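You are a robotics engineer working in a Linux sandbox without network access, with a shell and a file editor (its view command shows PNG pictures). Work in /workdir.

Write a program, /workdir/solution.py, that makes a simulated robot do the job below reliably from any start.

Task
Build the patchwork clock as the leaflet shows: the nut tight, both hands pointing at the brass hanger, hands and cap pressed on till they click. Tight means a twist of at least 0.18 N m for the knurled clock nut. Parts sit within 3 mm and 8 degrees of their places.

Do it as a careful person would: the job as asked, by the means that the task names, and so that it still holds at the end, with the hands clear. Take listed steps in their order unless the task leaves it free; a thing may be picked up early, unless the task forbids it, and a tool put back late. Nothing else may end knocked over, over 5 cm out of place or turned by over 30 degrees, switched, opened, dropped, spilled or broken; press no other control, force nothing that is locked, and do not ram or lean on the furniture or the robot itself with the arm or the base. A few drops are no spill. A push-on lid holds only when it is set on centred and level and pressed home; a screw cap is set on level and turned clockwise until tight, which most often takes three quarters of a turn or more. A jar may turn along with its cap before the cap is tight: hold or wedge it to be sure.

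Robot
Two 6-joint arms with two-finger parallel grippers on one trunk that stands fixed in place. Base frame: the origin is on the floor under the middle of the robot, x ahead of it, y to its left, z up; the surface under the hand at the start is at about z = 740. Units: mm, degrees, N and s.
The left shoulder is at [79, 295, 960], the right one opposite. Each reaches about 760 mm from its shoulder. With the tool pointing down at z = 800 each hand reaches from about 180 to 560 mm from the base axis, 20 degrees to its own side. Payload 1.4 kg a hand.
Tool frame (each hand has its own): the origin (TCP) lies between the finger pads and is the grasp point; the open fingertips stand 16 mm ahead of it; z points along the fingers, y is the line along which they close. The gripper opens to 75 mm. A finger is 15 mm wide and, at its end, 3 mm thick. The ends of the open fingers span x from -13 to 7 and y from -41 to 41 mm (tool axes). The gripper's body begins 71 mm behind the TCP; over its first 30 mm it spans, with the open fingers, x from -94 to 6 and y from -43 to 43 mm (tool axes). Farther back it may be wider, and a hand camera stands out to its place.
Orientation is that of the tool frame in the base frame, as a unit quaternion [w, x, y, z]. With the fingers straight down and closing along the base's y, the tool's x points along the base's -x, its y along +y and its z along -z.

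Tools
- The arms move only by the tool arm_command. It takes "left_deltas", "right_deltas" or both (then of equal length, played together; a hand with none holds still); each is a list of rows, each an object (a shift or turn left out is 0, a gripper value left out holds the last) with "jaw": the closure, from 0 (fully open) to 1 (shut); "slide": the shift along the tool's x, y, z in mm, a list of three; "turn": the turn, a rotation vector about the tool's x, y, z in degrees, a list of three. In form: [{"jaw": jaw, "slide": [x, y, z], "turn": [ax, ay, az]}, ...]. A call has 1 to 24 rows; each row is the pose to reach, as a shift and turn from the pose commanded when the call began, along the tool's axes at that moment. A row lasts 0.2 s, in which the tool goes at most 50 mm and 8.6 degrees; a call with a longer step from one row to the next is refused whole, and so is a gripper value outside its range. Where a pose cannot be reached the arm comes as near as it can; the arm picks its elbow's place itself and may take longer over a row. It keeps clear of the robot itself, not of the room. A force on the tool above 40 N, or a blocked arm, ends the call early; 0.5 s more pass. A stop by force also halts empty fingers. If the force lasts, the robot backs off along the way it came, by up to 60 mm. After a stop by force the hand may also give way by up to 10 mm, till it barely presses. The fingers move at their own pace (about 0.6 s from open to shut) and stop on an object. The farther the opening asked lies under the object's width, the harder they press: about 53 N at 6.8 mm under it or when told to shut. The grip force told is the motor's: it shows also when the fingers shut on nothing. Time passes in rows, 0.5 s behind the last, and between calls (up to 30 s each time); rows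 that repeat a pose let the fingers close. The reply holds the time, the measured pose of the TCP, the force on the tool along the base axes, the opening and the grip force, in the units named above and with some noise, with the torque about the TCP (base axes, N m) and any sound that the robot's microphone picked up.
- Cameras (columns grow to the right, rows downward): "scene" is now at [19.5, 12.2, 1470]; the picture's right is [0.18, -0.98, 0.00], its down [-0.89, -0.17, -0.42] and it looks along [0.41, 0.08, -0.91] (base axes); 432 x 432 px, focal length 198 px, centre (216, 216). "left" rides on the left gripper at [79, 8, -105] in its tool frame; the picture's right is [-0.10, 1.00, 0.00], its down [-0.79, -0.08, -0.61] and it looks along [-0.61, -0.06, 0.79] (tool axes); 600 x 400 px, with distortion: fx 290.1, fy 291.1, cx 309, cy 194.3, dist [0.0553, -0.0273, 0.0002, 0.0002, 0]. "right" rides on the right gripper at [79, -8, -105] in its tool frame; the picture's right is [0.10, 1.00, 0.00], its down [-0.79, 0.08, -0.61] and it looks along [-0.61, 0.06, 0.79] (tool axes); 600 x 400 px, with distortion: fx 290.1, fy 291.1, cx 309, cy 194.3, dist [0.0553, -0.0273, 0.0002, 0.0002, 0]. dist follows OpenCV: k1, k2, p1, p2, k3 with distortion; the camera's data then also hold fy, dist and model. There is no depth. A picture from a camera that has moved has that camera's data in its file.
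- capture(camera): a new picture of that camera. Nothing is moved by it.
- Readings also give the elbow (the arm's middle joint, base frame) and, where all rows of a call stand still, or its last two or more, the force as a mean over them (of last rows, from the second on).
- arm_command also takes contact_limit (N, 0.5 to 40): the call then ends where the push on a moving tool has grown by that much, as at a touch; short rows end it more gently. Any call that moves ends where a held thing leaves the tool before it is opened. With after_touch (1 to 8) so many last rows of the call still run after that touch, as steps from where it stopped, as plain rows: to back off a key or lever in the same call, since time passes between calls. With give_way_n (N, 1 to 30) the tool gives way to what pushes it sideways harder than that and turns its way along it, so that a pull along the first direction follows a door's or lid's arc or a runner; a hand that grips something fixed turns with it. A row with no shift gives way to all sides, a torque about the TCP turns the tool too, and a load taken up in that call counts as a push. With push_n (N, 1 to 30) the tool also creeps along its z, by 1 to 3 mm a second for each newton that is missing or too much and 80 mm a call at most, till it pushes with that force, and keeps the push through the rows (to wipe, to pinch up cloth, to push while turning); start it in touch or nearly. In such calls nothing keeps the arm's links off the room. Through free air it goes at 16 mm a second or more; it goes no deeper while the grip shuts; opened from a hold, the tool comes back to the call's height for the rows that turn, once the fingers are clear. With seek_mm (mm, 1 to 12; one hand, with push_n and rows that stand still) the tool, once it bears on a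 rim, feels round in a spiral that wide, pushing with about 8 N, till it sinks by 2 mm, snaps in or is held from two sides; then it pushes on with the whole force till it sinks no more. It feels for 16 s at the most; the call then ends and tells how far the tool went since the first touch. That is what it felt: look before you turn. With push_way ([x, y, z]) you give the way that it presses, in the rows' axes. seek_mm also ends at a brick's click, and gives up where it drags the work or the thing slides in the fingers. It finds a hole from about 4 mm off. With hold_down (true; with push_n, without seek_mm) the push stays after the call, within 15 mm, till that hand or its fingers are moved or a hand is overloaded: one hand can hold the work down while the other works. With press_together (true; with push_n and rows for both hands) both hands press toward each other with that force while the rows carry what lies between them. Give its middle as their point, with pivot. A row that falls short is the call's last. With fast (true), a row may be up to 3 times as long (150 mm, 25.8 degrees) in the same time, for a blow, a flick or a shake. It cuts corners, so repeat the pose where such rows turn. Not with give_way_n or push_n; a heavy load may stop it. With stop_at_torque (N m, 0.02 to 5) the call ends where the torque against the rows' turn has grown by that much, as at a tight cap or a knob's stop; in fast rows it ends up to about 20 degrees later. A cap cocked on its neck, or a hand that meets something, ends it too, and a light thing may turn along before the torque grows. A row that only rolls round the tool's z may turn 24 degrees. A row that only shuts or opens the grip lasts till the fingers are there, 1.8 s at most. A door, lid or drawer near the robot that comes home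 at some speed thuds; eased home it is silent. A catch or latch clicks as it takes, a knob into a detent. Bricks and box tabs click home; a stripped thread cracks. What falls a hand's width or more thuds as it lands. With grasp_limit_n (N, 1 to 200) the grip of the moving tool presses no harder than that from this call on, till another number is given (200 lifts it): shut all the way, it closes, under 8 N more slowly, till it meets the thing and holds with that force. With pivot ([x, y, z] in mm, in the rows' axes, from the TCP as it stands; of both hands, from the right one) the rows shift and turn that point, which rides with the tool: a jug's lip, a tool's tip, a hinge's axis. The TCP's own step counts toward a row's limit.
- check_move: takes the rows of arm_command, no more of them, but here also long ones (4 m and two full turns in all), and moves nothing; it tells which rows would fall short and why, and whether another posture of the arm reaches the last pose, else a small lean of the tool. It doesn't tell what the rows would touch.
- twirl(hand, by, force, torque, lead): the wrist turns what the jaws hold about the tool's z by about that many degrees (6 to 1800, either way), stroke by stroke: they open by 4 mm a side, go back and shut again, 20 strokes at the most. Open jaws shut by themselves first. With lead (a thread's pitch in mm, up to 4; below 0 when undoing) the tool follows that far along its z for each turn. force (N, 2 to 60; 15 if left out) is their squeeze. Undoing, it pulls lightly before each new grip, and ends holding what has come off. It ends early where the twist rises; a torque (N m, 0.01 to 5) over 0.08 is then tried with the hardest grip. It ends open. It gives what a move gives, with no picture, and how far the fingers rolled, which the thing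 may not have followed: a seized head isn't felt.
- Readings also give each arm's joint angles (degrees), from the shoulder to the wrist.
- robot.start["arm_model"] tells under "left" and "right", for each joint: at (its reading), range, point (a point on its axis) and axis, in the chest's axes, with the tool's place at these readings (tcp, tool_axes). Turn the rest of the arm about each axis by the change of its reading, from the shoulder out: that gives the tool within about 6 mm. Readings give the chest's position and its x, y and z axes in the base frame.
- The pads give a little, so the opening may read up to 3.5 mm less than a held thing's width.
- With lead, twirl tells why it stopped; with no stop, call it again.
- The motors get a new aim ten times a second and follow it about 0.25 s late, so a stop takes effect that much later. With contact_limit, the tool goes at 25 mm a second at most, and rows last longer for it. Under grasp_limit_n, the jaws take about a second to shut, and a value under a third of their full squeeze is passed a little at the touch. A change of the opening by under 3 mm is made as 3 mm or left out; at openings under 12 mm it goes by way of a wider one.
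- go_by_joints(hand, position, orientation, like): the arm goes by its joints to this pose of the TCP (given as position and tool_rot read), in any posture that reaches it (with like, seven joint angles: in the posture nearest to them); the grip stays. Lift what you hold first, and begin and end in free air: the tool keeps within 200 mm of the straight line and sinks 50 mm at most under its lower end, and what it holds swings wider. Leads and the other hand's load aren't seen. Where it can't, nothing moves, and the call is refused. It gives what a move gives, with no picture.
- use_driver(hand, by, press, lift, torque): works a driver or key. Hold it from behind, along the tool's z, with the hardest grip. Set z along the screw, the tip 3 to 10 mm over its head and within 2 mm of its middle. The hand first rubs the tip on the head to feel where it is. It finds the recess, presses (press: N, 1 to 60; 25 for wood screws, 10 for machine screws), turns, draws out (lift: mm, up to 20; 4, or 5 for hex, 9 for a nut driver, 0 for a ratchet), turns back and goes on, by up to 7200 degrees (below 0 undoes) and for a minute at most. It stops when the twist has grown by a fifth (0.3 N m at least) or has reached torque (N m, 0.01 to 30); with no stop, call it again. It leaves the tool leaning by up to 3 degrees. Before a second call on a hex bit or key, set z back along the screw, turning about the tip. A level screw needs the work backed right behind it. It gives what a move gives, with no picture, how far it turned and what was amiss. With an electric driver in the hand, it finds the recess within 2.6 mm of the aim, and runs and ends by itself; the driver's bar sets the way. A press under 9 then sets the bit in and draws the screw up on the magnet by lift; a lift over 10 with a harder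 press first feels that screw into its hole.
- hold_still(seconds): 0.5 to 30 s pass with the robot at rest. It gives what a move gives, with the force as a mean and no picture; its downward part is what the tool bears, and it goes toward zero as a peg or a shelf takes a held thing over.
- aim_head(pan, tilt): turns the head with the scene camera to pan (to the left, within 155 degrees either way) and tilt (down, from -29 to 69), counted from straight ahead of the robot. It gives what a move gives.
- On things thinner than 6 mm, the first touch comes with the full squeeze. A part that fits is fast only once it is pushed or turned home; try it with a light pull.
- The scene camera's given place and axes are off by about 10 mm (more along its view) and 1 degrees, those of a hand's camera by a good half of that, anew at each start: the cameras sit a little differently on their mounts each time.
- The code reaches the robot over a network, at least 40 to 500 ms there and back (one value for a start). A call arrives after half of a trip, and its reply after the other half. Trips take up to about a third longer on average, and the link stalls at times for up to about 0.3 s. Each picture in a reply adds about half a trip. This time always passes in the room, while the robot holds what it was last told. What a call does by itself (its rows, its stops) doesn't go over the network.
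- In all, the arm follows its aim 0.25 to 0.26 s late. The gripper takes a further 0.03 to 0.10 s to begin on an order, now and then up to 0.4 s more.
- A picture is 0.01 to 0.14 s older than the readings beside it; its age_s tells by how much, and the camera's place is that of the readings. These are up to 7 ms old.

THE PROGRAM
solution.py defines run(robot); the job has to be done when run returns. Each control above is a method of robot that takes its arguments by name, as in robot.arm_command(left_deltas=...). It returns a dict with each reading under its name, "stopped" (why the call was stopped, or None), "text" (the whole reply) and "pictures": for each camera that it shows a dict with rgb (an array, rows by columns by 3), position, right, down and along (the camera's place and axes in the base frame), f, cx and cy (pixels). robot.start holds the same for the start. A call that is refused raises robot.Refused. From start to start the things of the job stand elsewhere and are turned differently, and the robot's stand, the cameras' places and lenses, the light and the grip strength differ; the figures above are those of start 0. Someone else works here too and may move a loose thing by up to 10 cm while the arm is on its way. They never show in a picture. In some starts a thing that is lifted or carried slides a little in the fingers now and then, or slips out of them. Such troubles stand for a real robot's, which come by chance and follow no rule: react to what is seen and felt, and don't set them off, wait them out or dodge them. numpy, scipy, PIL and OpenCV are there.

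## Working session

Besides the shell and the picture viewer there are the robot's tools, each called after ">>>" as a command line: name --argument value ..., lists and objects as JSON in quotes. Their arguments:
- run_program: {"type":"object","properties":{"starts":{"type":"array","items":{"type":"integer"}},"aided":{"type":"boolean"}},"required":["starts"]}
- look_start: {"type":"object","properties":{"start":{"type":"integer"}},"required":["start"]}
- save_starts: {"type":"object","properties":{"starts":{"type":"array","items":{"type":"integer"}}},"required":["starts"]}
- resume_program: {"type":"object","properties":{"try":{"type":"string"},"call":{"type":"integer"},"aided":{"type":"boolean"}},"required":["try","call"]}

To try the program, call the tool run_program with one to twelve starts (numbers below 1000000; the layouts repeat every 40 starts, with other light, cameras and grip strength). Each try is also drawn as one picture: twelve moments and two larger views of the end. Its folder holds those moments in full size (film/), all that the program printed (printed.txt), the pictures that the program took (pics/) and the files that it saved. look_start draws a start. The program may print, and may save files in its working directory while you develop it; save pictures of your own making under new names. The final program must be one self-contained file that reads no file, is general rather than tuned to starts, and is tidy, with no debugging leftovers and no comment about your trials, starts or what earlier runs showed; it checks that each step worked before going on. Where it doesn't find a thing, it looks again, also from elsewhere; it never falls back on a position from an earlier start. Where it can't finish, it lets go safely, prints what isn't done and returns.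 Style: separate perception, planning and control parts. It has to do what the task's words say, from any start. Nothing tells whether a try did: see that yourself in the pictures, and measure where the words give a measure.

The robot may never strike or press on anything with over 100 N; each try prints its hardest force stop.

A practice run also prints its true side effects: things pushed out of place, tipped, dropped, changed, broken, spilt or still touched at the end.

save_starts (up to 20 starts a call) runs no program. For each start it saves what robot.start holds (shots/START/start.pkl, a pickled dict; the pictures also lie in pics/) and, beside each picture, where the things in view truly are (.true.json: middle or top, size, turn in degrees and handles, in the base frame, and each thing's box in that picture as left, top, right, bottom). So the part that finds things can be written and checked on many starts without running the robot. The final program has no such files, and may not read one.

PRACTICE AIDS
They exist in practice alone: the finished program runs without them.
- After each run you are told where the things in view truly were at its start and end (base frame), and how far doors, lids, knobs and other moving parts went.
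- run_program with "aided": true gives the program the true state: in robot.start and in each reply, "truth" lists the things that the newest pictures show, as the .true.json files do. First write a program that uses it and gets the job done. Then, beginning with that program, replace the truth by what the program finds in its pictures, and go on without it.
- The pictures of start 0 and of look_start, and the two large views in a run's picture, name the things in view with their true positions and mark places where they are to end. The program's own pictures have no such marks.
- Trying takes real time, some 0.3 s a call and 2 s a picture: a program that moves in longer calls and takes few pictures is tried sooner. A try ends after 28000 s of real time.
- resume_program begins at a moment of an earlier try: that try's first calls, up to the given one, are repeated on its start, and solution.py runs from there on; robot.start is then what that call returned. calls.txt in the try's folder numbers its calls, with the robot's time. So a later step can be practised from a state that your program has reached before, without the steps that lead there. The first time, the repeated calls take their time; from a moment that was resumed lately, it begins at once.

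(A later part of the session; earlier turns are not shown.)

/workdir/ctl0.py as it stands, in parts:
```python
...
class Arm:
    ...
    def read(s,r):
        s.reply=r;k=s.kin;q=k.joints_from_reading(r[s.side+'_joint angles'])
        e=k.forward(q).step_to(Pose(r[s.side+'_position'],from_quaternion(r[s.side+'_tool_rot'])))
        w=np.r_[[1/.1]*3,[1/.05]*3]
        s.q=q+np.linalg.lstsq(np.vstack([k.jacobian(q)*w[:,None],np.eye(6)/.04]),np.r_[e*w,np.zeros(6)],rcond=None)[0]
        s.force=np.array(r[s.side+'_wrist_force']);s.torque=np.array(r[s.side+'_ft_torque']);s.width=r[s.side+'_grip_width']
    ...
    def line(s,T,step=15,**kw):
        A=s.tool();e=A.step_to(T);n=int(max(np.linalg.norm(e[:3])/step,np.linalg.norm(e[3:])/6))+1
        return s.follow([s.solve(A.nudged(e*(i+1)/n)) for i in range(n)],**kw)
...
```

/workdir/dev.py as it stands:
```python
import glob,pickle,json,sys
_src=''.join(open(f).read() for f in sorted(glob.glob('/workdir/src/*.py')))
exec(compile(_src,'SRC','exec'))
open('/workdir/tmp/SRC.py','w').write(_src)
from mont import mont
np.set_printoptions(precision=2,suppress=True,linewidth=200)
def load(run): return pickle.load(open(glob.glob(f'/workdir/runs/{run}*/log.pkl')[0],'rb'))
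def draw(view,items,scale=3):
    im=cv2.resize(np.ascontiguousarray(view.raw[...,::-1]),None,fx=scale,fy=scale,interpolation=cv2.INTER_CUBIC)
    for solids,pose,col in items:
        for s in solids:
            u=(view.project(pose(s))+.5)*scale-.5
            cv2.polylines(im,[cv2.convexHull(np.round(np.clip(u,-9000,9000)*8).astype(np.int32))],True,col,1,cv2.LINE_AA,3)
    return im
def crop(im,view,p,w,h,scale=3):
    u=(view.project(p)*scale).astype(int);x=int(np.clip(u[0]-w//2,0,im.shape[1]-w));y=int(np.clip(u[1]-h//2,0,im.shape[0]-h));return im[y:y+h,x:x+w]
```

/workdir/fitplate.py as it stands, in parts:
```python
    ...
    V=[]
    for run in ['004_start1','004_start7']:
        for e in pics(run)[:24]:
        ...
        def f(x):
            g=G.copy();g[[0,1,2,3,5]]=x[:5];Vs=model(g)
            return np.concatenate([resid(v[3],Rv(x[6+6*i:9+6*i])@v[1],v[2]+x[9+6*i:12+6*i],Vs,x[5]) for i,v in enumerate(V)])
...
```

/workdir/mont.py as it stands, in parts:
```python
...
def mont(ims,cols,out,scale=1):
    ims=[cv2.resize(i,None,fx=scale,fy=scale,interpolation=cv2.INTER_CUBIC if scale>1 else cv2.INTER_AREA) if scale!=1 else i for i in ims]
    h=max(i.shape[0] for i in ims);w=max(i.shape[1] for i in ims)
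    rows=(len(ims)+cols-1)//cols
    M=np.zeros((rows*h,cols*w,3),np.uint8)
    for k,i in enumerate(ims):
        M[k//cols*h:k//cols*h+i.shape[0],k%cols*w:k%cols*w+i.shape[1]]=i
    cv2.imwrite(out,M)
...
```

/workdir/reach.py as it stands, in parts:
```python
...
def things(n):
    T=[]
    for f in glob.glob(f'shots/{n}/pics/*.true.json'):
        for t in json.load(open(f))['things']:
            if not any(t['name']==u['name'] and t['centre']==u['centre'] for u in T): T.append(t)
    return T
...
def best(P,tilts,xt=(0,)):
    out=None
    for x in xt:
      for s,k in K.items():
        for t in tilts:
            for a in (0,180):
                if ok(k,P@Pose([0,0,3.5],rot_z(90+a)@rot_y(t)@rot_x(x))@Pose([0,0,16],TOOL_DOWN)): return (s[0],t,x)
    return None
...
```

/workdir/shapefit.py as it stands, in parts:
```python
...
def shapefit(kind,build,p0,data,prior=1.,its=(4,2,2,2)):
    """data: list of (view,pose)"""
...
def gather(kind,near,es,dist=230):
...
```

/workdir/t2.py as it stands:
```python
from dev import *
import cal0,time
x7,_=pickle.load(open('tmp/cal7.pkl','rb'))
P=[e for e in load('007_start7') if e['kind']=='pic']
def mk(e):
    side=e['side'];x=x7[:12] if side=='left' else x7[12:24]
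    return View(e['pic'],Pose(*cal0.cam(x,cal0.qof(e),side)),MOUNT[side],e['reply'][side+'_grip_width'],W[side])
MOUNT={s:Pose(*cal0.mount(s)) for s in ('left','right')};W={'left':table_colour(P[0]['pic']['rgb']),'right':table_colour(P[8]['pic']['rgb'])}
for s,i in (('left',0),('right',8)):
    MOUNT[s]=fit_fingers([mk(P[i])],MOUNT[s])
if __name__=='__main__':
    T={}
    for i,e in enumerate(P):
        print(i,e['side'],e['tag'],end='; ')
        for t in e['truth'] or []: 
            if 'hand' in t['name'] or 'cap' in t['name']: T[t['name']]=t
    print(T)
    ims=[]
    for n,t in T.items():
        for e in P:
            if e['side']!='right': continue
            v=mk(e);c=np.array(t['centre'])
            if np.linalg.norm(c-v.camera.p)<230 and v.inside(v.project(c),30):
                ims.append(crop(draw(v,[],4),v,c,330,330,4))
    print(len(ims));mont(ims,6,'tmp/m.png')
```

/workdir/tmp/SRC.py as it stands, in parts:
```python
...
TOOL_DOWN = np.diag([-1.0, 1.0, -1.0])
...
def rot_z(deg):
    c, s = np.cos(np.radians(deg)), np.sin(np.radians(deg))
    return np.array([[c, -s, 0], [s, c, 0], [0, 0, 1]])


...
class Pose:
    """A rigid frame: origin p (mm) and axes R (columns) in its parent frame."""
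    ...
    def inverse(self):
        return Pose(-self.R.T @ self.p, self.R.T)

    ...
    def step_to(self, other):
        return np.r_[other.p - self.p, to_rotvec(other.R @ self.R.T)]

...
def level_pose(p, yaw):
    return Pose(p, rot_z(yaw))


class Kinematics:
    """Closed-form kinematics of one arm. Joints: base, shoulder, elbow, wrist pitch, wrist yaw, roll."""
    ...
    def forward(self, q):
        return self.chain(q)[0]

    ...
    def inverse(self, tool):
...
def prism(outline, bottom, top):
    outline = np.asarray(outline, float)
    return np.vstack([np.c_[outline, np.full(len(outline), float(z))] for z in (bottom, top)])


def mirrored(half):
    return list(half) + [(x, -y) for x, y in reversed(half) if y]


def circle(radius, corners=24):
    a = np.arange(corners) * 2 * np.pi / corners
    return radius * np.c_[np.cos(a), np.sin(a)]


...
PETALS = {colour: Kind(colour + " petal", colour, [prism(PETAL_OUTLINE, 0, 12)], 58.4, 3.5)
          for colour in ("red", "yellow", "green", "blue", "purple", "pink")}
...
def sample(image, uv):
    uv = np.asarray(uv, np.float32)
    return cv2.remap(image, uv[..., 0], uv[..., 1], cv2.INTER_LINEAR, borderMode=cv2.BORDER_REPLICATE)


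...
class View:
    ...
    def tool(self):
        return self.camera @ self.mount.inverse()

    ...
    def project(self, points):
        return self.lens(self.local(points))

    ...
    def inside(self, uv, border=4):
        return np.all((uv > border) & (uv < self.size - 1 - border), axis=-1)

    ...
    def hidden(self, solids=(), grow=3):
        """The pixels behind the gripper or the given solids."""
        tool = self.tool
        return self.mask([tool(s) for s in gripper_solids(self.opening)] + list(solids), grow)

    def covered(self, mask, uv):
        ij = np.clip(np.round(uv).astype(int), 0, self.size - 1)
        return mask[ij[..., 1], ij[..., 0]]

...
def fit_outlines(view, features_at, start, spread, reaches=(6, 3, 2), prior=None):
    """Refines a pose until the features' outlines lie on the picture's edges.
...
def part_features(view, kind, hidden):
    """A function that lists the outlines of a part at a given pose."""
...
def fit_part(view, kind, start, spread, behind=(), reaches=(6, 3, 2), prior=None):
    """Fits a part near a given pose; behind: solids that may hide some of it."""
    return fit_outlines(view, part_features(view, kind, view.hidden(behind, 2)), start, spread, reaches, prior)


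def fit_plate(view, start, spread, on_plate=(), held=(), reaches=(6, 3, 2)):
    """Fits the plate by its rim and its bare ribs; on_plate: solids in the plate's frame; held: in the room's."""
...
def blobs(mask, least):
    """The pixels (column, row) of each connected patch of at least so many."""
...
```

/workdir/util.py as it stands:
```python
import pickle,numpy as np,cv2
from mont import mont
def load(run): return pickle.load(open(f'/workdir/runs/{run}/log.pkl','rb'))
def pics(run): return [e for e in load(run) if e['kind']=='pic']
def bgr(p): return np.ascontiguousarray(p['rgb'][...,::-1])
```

View /workdir/tmp/m.png

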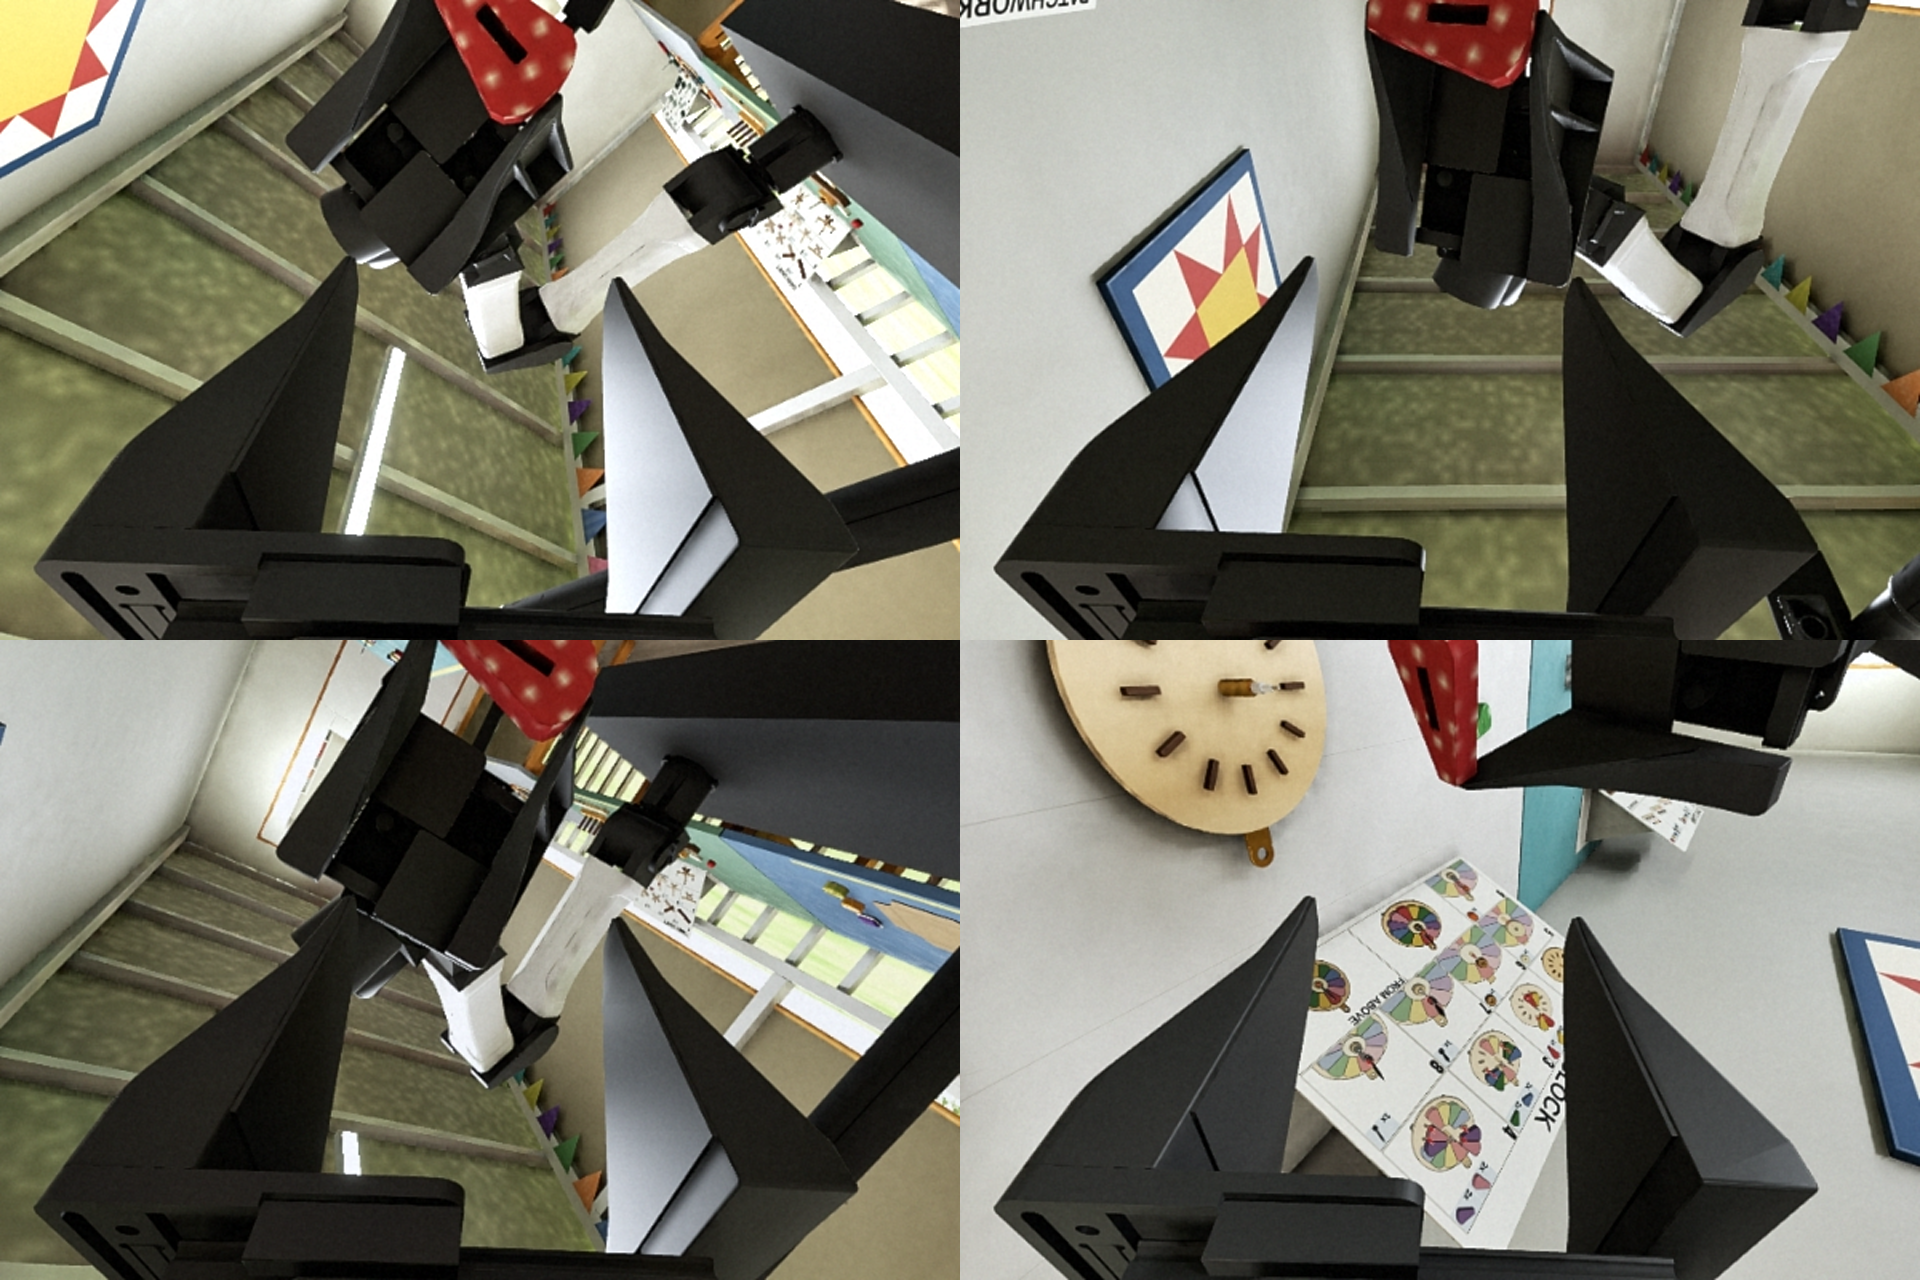

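```bash
cd /workdir; cat > t4.py <<'E'
from shapefit import *
k=PETALS['red']
P8=[e for e in load('008_start7') if e['kind']=='pic']
D=gather(k,[364,242],P[16:28]+P8[:3],220)
b=lambda p:[prism(mirrored([(-29.2,p[0]),(p[1],p[2]),(p[3],p[4]),(p[5],p[6]),(p[7],p[8]),(29.2,0)]),0,p[9])]
p,ps=shapefit(k,b,[5.8,17,18.3,22,15.5,26,10.5,28.5,5,12],D,its=(3,2,2))
ims=[crop(draw(v,[(k.solids,q,(255,255,0))],4),v,q([0,0,6]),600,600,4) for (v,_),q in list(zip(D,ps))[-3:]]
for q in ps: print(q.p,q.yaw)
S=[e for e in P8 if e['tag']=='show']
Lq=[e for e in load('008_start7') if e['side']=='left'][-1]['q']
TL=Kinematics('left').forward(Lq+x7[:6])
vh=mk([e for e in P8 if e['tag']=='held'][0])
for a in (90,-90):
    st=vh.tool@Pose([0,0,19],TOOL_DOWN@rot_z(a));f=fit_part(vh,k,st,[3,3,3,3,3,3],reaches=(12,6,3,2));print(a,f.agreement,(vh.tool.inverse()@f.pose).p)
    if a==90 or f.agreement>best.agreement: best=f
inh=vh.tool.inverse()@best.pose
for e in S[:3]:
    v=mk(e);f=fit_outlines(v,part_features(v,k,v.hidden()),TL@inh,[8,8,3,1,1,1],(20,10,5,3,2));print(f.agreement,(TL@inh).step_to(f.pose))
    # rectify the underside
    xs,ys=np.meshgrid(np.arange(-35,35,.12),np.arange(-25,25,.12));uv=v.project(f.pose(np.stack([xs,ys,0*xs],-1)))
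    im=sample(np.ascontiguousarray(v.raw[...,::-1]),uv)
    cv2.polylines(im,[np.int32((k.solids[0][:11,:2]+[35,25])/.12)],True,(255,255,0))
    for x in range(-30,31,5): cv2.line(im,(int((x+35)/.12),195),(int((x+35)/.12),220 if x else 260),(255,255,255))
    ims.append(im)
    dark=im[...,2]<60;ij=max(blobs(dark&(abs(ys)<8)&(abs(xs)<24),50),key=len)*.12-[35,25];print('slot',np.percentile(ij,[.3,99.7],axis=0).ravel())
mont(ims,3,'tmp/m.png')
E
python t4.py
```

```text
red petal 0.86 0.87 0.7256637168141593 [361.81 243.17 740.  ] -149.3930897332294
red petal 0.83 0.89 0.7578947368421053 [363.58 243.77 740.  ] -149.58517234140146
red petal 0.86 0.87 0.7849462365591398 [363.89 244.1  740.  ] -149.0208411794801
red petal 0.84 0.86 0.8247422680412371 [363.29 243.42 740.  ] -148.68243884526106
red petal 0.83 0.88 0.7821782178217822 [363.44 242.71 740.  ] -148.95117945039607
red petal 0.85 0.89 0.7739130434782608 [363.65 243.2  740.  ] -149.4031132513894
red petal 0.84 0.89 0.76 [363.6  244.42 740.  ] -149.01135404940405
red petal [ 5.75 18.53 18.53 23.2  16.78 26.84 11.79 29.19  3.9  10.48] 0.1759492550256452
red petal [ 5.74 18.54 18.52 23.19 16.77 27.   11.58 29.19  3.8  10.48] 0.16709774536182312
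red petal [ 5.74 18.54 18.52 23.19 16.77 26.98 11.61 29.19  3.83 10.47] 0.16850525669935035
[362.79 243.05 739.89] -149.3880386667188
[363.89 243.12 739.01] -149.27885359615414
[364.31 244.14 739.98] -148.95891811267975
[364.26 243.64 740.05] -148.6099145215506
[364.33 243.06 740.48] -149.04989082456564
[364.14 243.55 740.97] -149.34075231799707
[364.11 245.03 741.3 ] -148.92075920640207
90 0.3786407766990291 [-4.85 -2.35 25.81]
-90 0.9696969696969697 [ 2.15 -0.01 18.45]
0.8266666666666667 [ 5.57 -0.61 -2.75  0.64 -1.16 -0.7 ]
slot [-6.44 -2.92 13.84  2.12]
0.7301587301587301 [ 4.49  6.91 -5.46  0.11 -1.26 -0.73]
slot [-7.16 -3.88 14.44  1.76]
0.8253968253968254 [-0.16  1.72 -8.53  0.77 -0.79  0.23]
slot [-11.48  -7.96  13.6    2.12]
```

View /workdir/tmp/m.png

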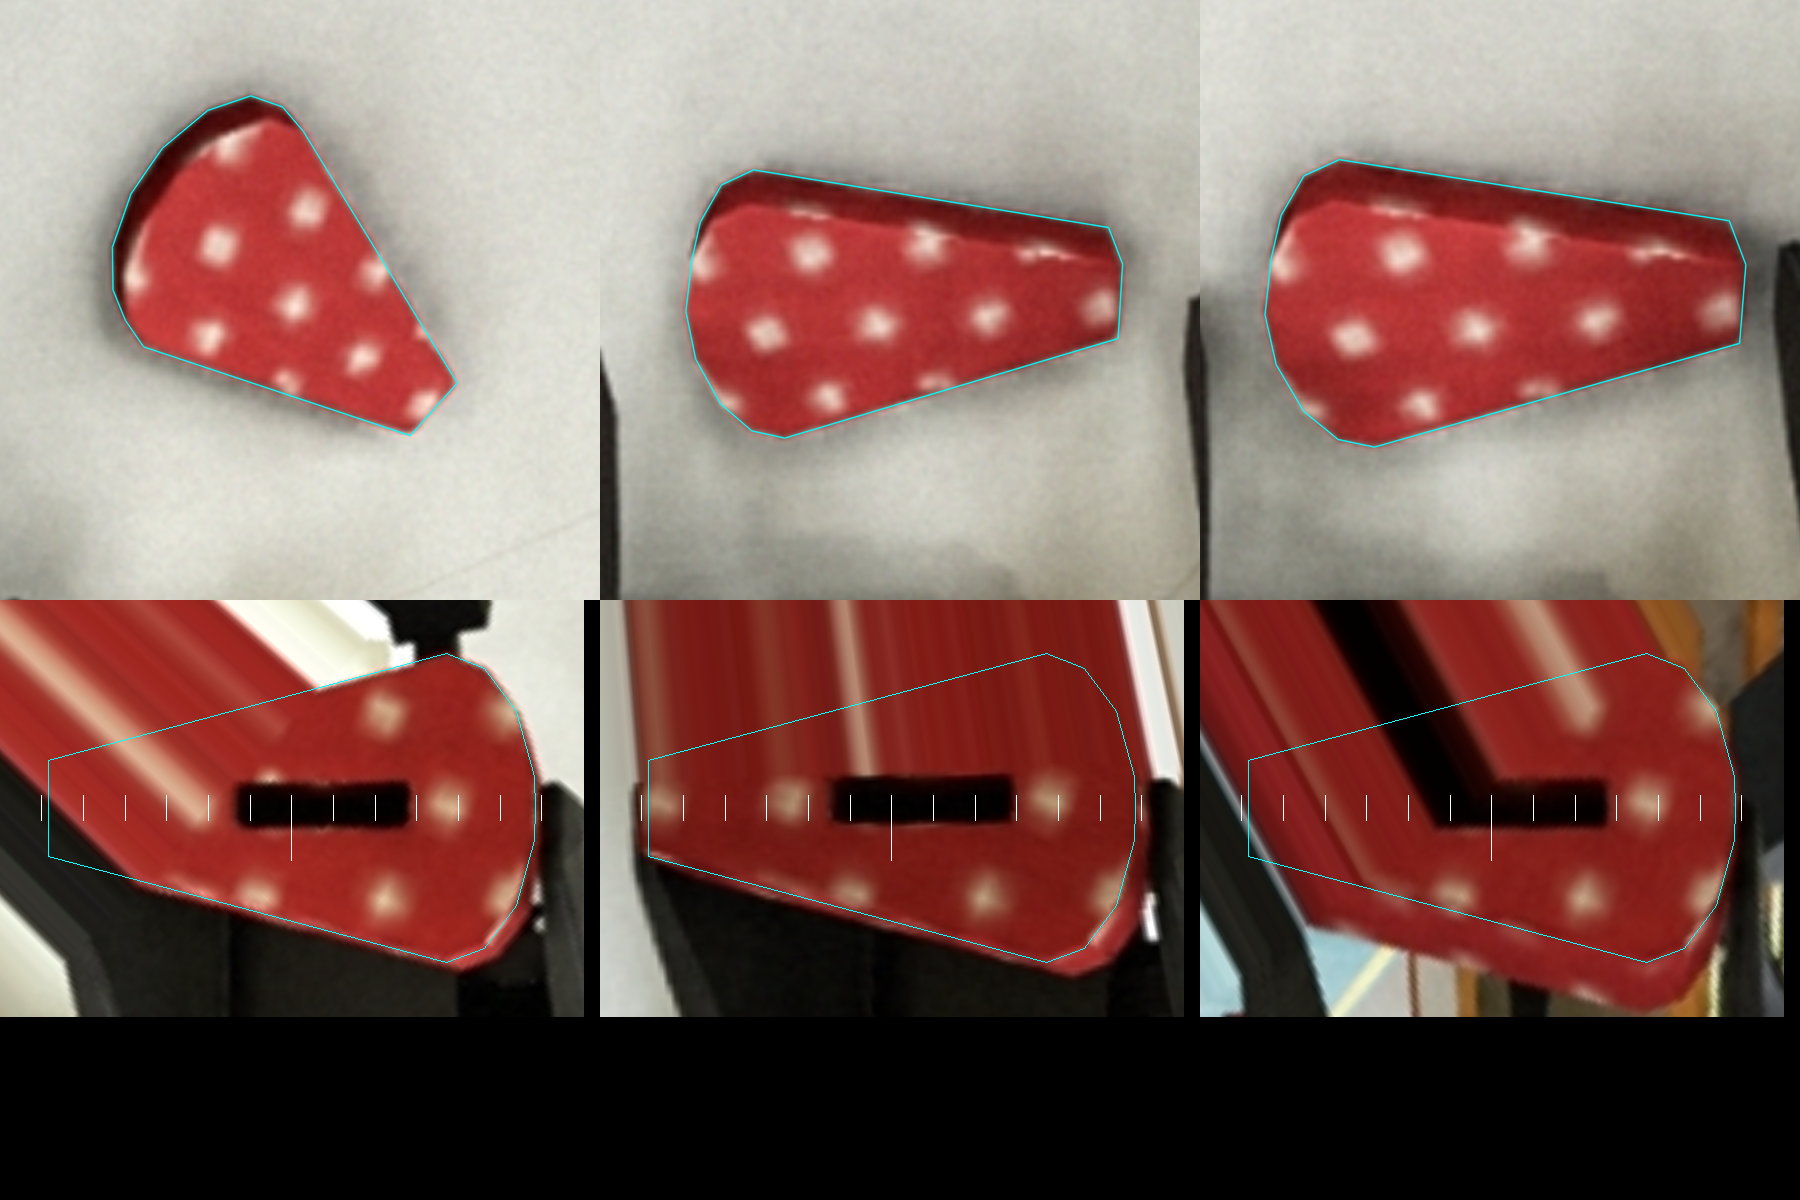

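```bash
cd /workdir; python - <<'E'
from reach import *
ims=[]
for n in range(20):
    S=pickle.load(open(f'shots/{n}/start.pkl','rb'));p=S['pictures']['scene']
    ys,xs=np.meshgrid(np.arange(850,-850,-3.5),np.arange(1000,50,-3.5));X=np.stack([xs,ys,0*xs+740],-1)-p['position']
    uv=np.stack([X@p['right'],X@p['down']],-1)/(X@p['along'])[...,None]*p['f']+[p['cx'],p['cy']]
    im=sample(np.ascontiguousarray(p['rgb'][...,::-1]),uv)
    for t in things(n): cv2.circle(im,(int((850-t['centre'][1])/3.5),int((1000-t['centre'][0])/3.5)),2,(0,0,0),-1)
    for x in (200,400,600,800): cv2.line(im,(0,int((1000-x)/3.5)),(486,int((1000-x)/3.5)),(255,0,255) if x==600 else (160,160,160))
    for y in (-600,0,600): cv2.line(im,(int((850-y)/3.5),0),(int((850-y)/3.5),300),(160,160,160))
    cv2.putText(im,str(n),(3,20),0,.7,(0,0,255),2);ims.append(im)
mont(ims,4,'tmp/m.png')
E
```

```text
(no output)
```

View /workdir/tmp/m.png

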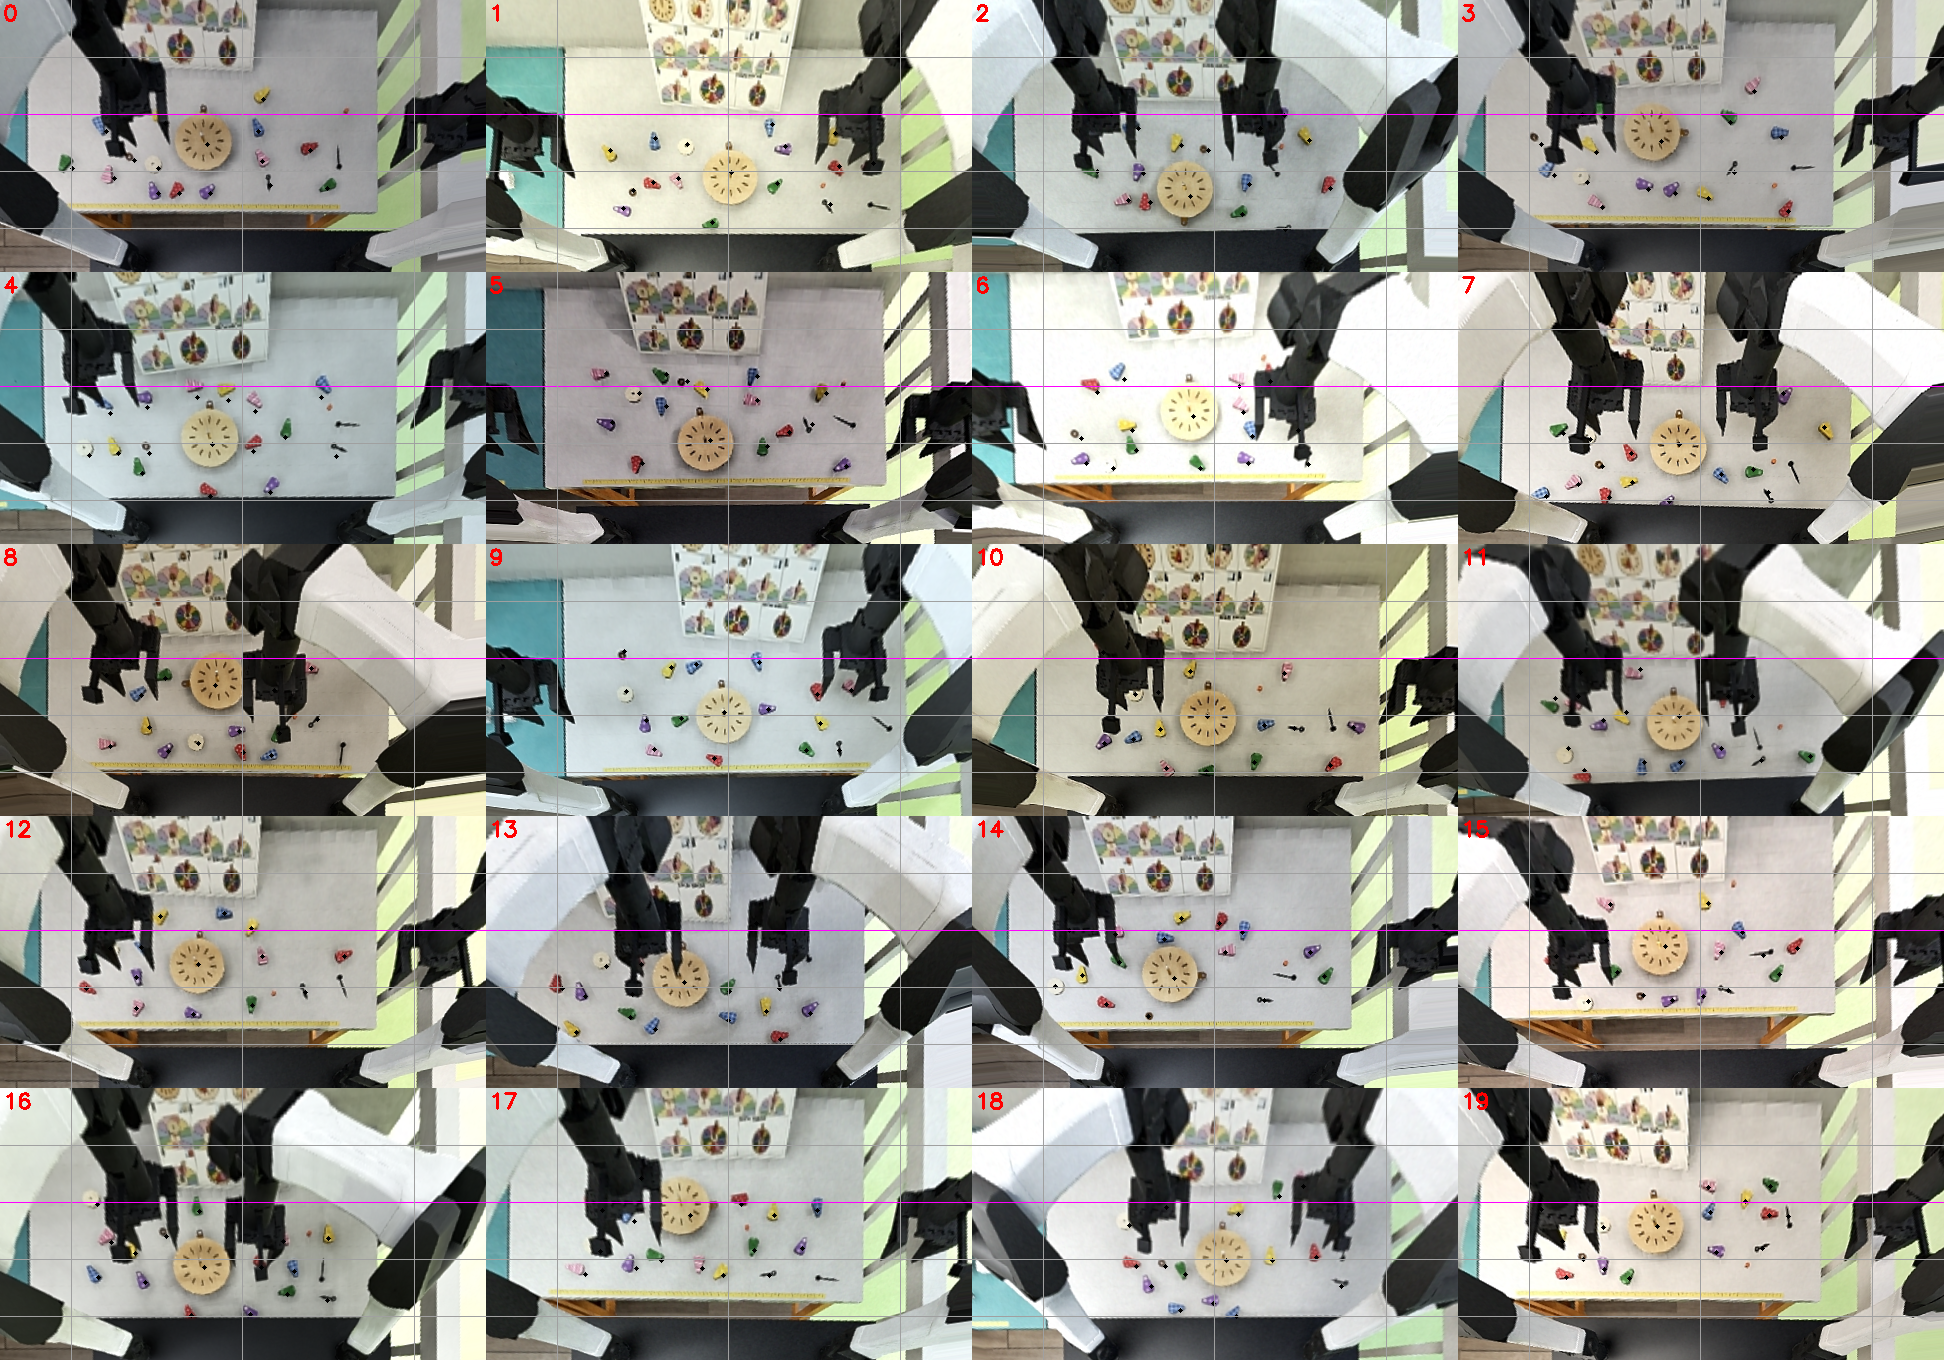

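```bash
cd /workdir; df -h . | tail -1; cat > t5.py <<'E'
from t2 import *
E=[e for e in load('004_start7') if e.get('kind','pic')=='pic'] if 0 else None
import fitplate
E=fitplate.pics('004_start7')[:24]+[e for e in P if e['tag'] in('shaft','plate')]
pl=level_pose([380,75,762.6],0);ims=[]
for i,e in enumerate(E):
    v=mk(e);f=fit_plate(v,pl,[10,10,10,3,3,3],reaches=(12,6,3,2))
    print(i,e['side'],'%.2f %d %.2f'%(f.agreement,f.points,f.visible),pl.step_to(f.pose),np.sqrt(np.diag(np.linalg.inv(f.information+1e-6*np.eye(6)))))
    h=f.pose([110,0,-8]);u=v.project(h)
    if v.inside(u,30) and not v.covered(v.hidden(grow=20),u) and len(ims)<8:
        xs,ys=np.meshgrid(np.arange(85,130,.12),np.arange(-20,20,.12));uv=v.project(f.pose(np.stack([xs,ys,0*xs-8],-1)))
        im=sample(np.ascontiguousarray(v.raw[...,::-1]),uv)
        for x in range(90,130,10): cv2.line(im,(int((x-85)/.12),0),(int((x-85)/.12),400),(255,255,0))
        for y in (-10,0,10): cv2.line(im,(0,int((y+20)/.12)),(400,int((y+20)/.12)),(255,255,0))
        cv2.putText(im,str(f.pose.inverse()(v.camera.p).round()),(2,15),0,.5,(0,0,255));ims.append(im)
mont(ims,4,'tmp/m.png')
E
python t5.py
```

```text
/dev/vda        252G  1.9G   80G   3% /
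0 left 0.99 337 0.95 [-0.77 -0.77 -0.22 -0.07  0.08 -0.46] [0.06 0.12 0.21 0.13 0.14 0.07]
1 left 1.00 297 0.85 [ 0.58 -0.05  0.31  0.19  0.08 -0.25] [0.13 0.06 0.3  0.18 0.2  0.06]
2 left 0.99 346 0.89 [ 0.33 -0.5   0.43 -0.21  0.   -0.01] [0.16 0.06 0.15 0.09 0.09 0.06]
3 left 0.99 291 0.58 [ 0.71  0.44 -0.16  0.05  0.33  0.2 ] [0.08 0.07 0.19 0.13 0.16 0.06]
4 left 1.00 275 0.94 [ 1.31 -0.16 -0.16 -0.33  0.03 -0.32] [0.25 0.16 0.28 0.13 0.13 0.1 ]
5 left 1.00 325 0.87 [ 1.1   1.01 -0.17 -0.29  0.03  0.1 ] [0.15 0.09 0.21 0.12 0.12 0.06]
6 left 0.99 305 0.66 [0.39 0.38 0.06 0.04 0.4  0.18] [0.1  0.05 0.22 0.13 0.15 0.06]
7 left 0.98 317 0.72 [-0.51 -0.44  0.53 -0.17  0.27 -0.12] [0.14 0.05 0.18 0.1  0.11 0.05]
8 left 0.98 323 0.65 [-0.33 -0.58  0.61 -0.28 -0.12 -0.32] [0.12 0.05 0.15 0.08 0.1  0.06]
9 left 1.00 366 0.78 [-0.5  -0.08  0.31  0.11  0.18 -0.13] [0.06 0.05 0.16 0.12 0.13 0.04]
10 left 0.98 348 0.85 [ 0.72 -0.61  0.3  -0.12 -0.17 -0.14] [0.13 0.06 0.17 0.1  0.11 0.05]
11 left 1.00 359 0.94 [ 0.33  0.55  0.04 -0.23  0.09 -0.08] [0.09 0.15 0.11 0.07 0.07 0.07]
12 left 1.00 322 0.96 [ 0.18  0.68 -0.45 -0.09  0.12 -0.12] [0.1  0.21 0.15 0.08 0.08 0.09]
13 left 1.00 341 0.81 [-0.49  0.7  -0.33 -0.11  0.39  0.04] [0.16 0.07 0.17 0.09 0.1  0.06]
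14 left 1.00 338 0.89 [ 0.42 -0.33  0.19  0.01 -0.02 -0.37] [0.07 0.08 0.22 0.15 0.16 0.06]
15 left 0.92 309 0.92 [-0.38 -0.31  0.79 -0.69  0.1  -0.04] [0.21 0.07 0.13 0.07 0.08 0.08]
16 left 0.99 325 0.98 [ 1.56  1.67 -0.13  0.02  0.14 -0.04] [0.07 0.13 0.25 0.15 0.16 0.07]
17 left 0.99 320 0.96 [-0.12  0.06  0.08 -0.44  0.09 -0.2 ] [0.17 0.18 0.16 0.08 0.09 0.09]
18 left 1.00 330 0.97 [ 0.31  0.2   0.28 -0.26  0.16 -0.36] [0.08 0.08 0.24 0.16 0.17 0.06]
19 left 0.99 307 0.91 [ 0.69  1.1  -0.03  0.07  0.42  0.13] [0.09 0.08 0.27 0.2  0.21 0.06]
20 left 0.93 315 0.88 [ 0.4   0.88  0.74 -0.02 -0.1  -0.03] [0.11 0.07 0.16 0.11 0.12 0.07]
21 left 1.00 320 0.87 [ 1.03  0.17 -0.12 -0.01  0.33  0.18] [0.14 0.06 0.26 0.14 0.16 0.06]
22 left 0.97 372 0.87 [-0.53 -0.43  0.15 -0.18 -0.1  -0.26] [0.05 0.11 0.11 0.08 0.07 0.06]
23 left 1.00 300 0.82 [ 0.25  0.81 -1.28 -0.    0.29  0.08] [0.22 0.16 0.21 0.09 0.1  0.08]
24 left 0.98 281 0.52 [-1.03 -1.63 -0.35 -0.28  0.01 -0.27] [0.11 0.09 0.13 0.09 0.09 0.08]
25 left 1.00 329 0.67 [ 0.69  0.12  0.04  0.11 -0.1  -0.11] [0.08 0.05 0.15 0.12 0.12 0.05]
26 left 0.99 353 0.73 [ 0.13  0.14 -0.28  0.13  0.34  0.17] [0.06 0.05 0.15 0.12 0.13 0.04]
27 left 0.95 344 0.70 [-0.59 -0.43 -0.29  0.13 -0.11 -0.28] [0.05 0.06 0.14 0.12 0.12 0.04]
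28 left 0.84 326 0.85 [-0.4   0.61  0.66 -0.33 -0.58 -0.37] [0.05 0.05 0.16 0.15 0.16 0.04]
29 right 1.00 450 0.84 [-0.02  1.31 -0.65 -0.16  0.4   0.47] [0.05 0.03 0.1  0.08 0.09 0.03]
30 right 0.94 365 0.90 [-0.78 -0.33  0.37  0.14  0.22  0.01] [0.05 0.13 0.15 0.09 0.09 0.06]
31 right 0.68 292 0.85 [0.08 1.52 2.1  0.13 0.02 0.18] [0.06 0.1  0.13 0.08 0.09 0.07]
32 right 1.00 426 0.86 [ 0.86 -0.22 -1.05 -0.05  0.53  0.29] [0.05 0.04 0.12 0.09 0.11 0.04]
33 right 0.94 334 0.95 [ 0.03  1.04 -0.9   0.01  0.16  0.19] [0.09 0.17 0.14 0.08 0.08 0.07]
34 right 0.97 347 0.88 [ 1.63 -1.18  2.13  0.56  0.2  -0.21] [0.11 0.14 0.13 0.07 0.07 0.06]
35 right 0.95 351 0.93 [ 0.85 -1.36 -0.21  0.09  0.21 -0.14] [0.06 0.12 0.19 0.11 0.12 0.06]
36 right 0.68 297 0.87 [-0.06  1.04  0.73 -0.25  0.02  0.29] [0.07 0.07 0.13 0.1  0.1  0.06]
```

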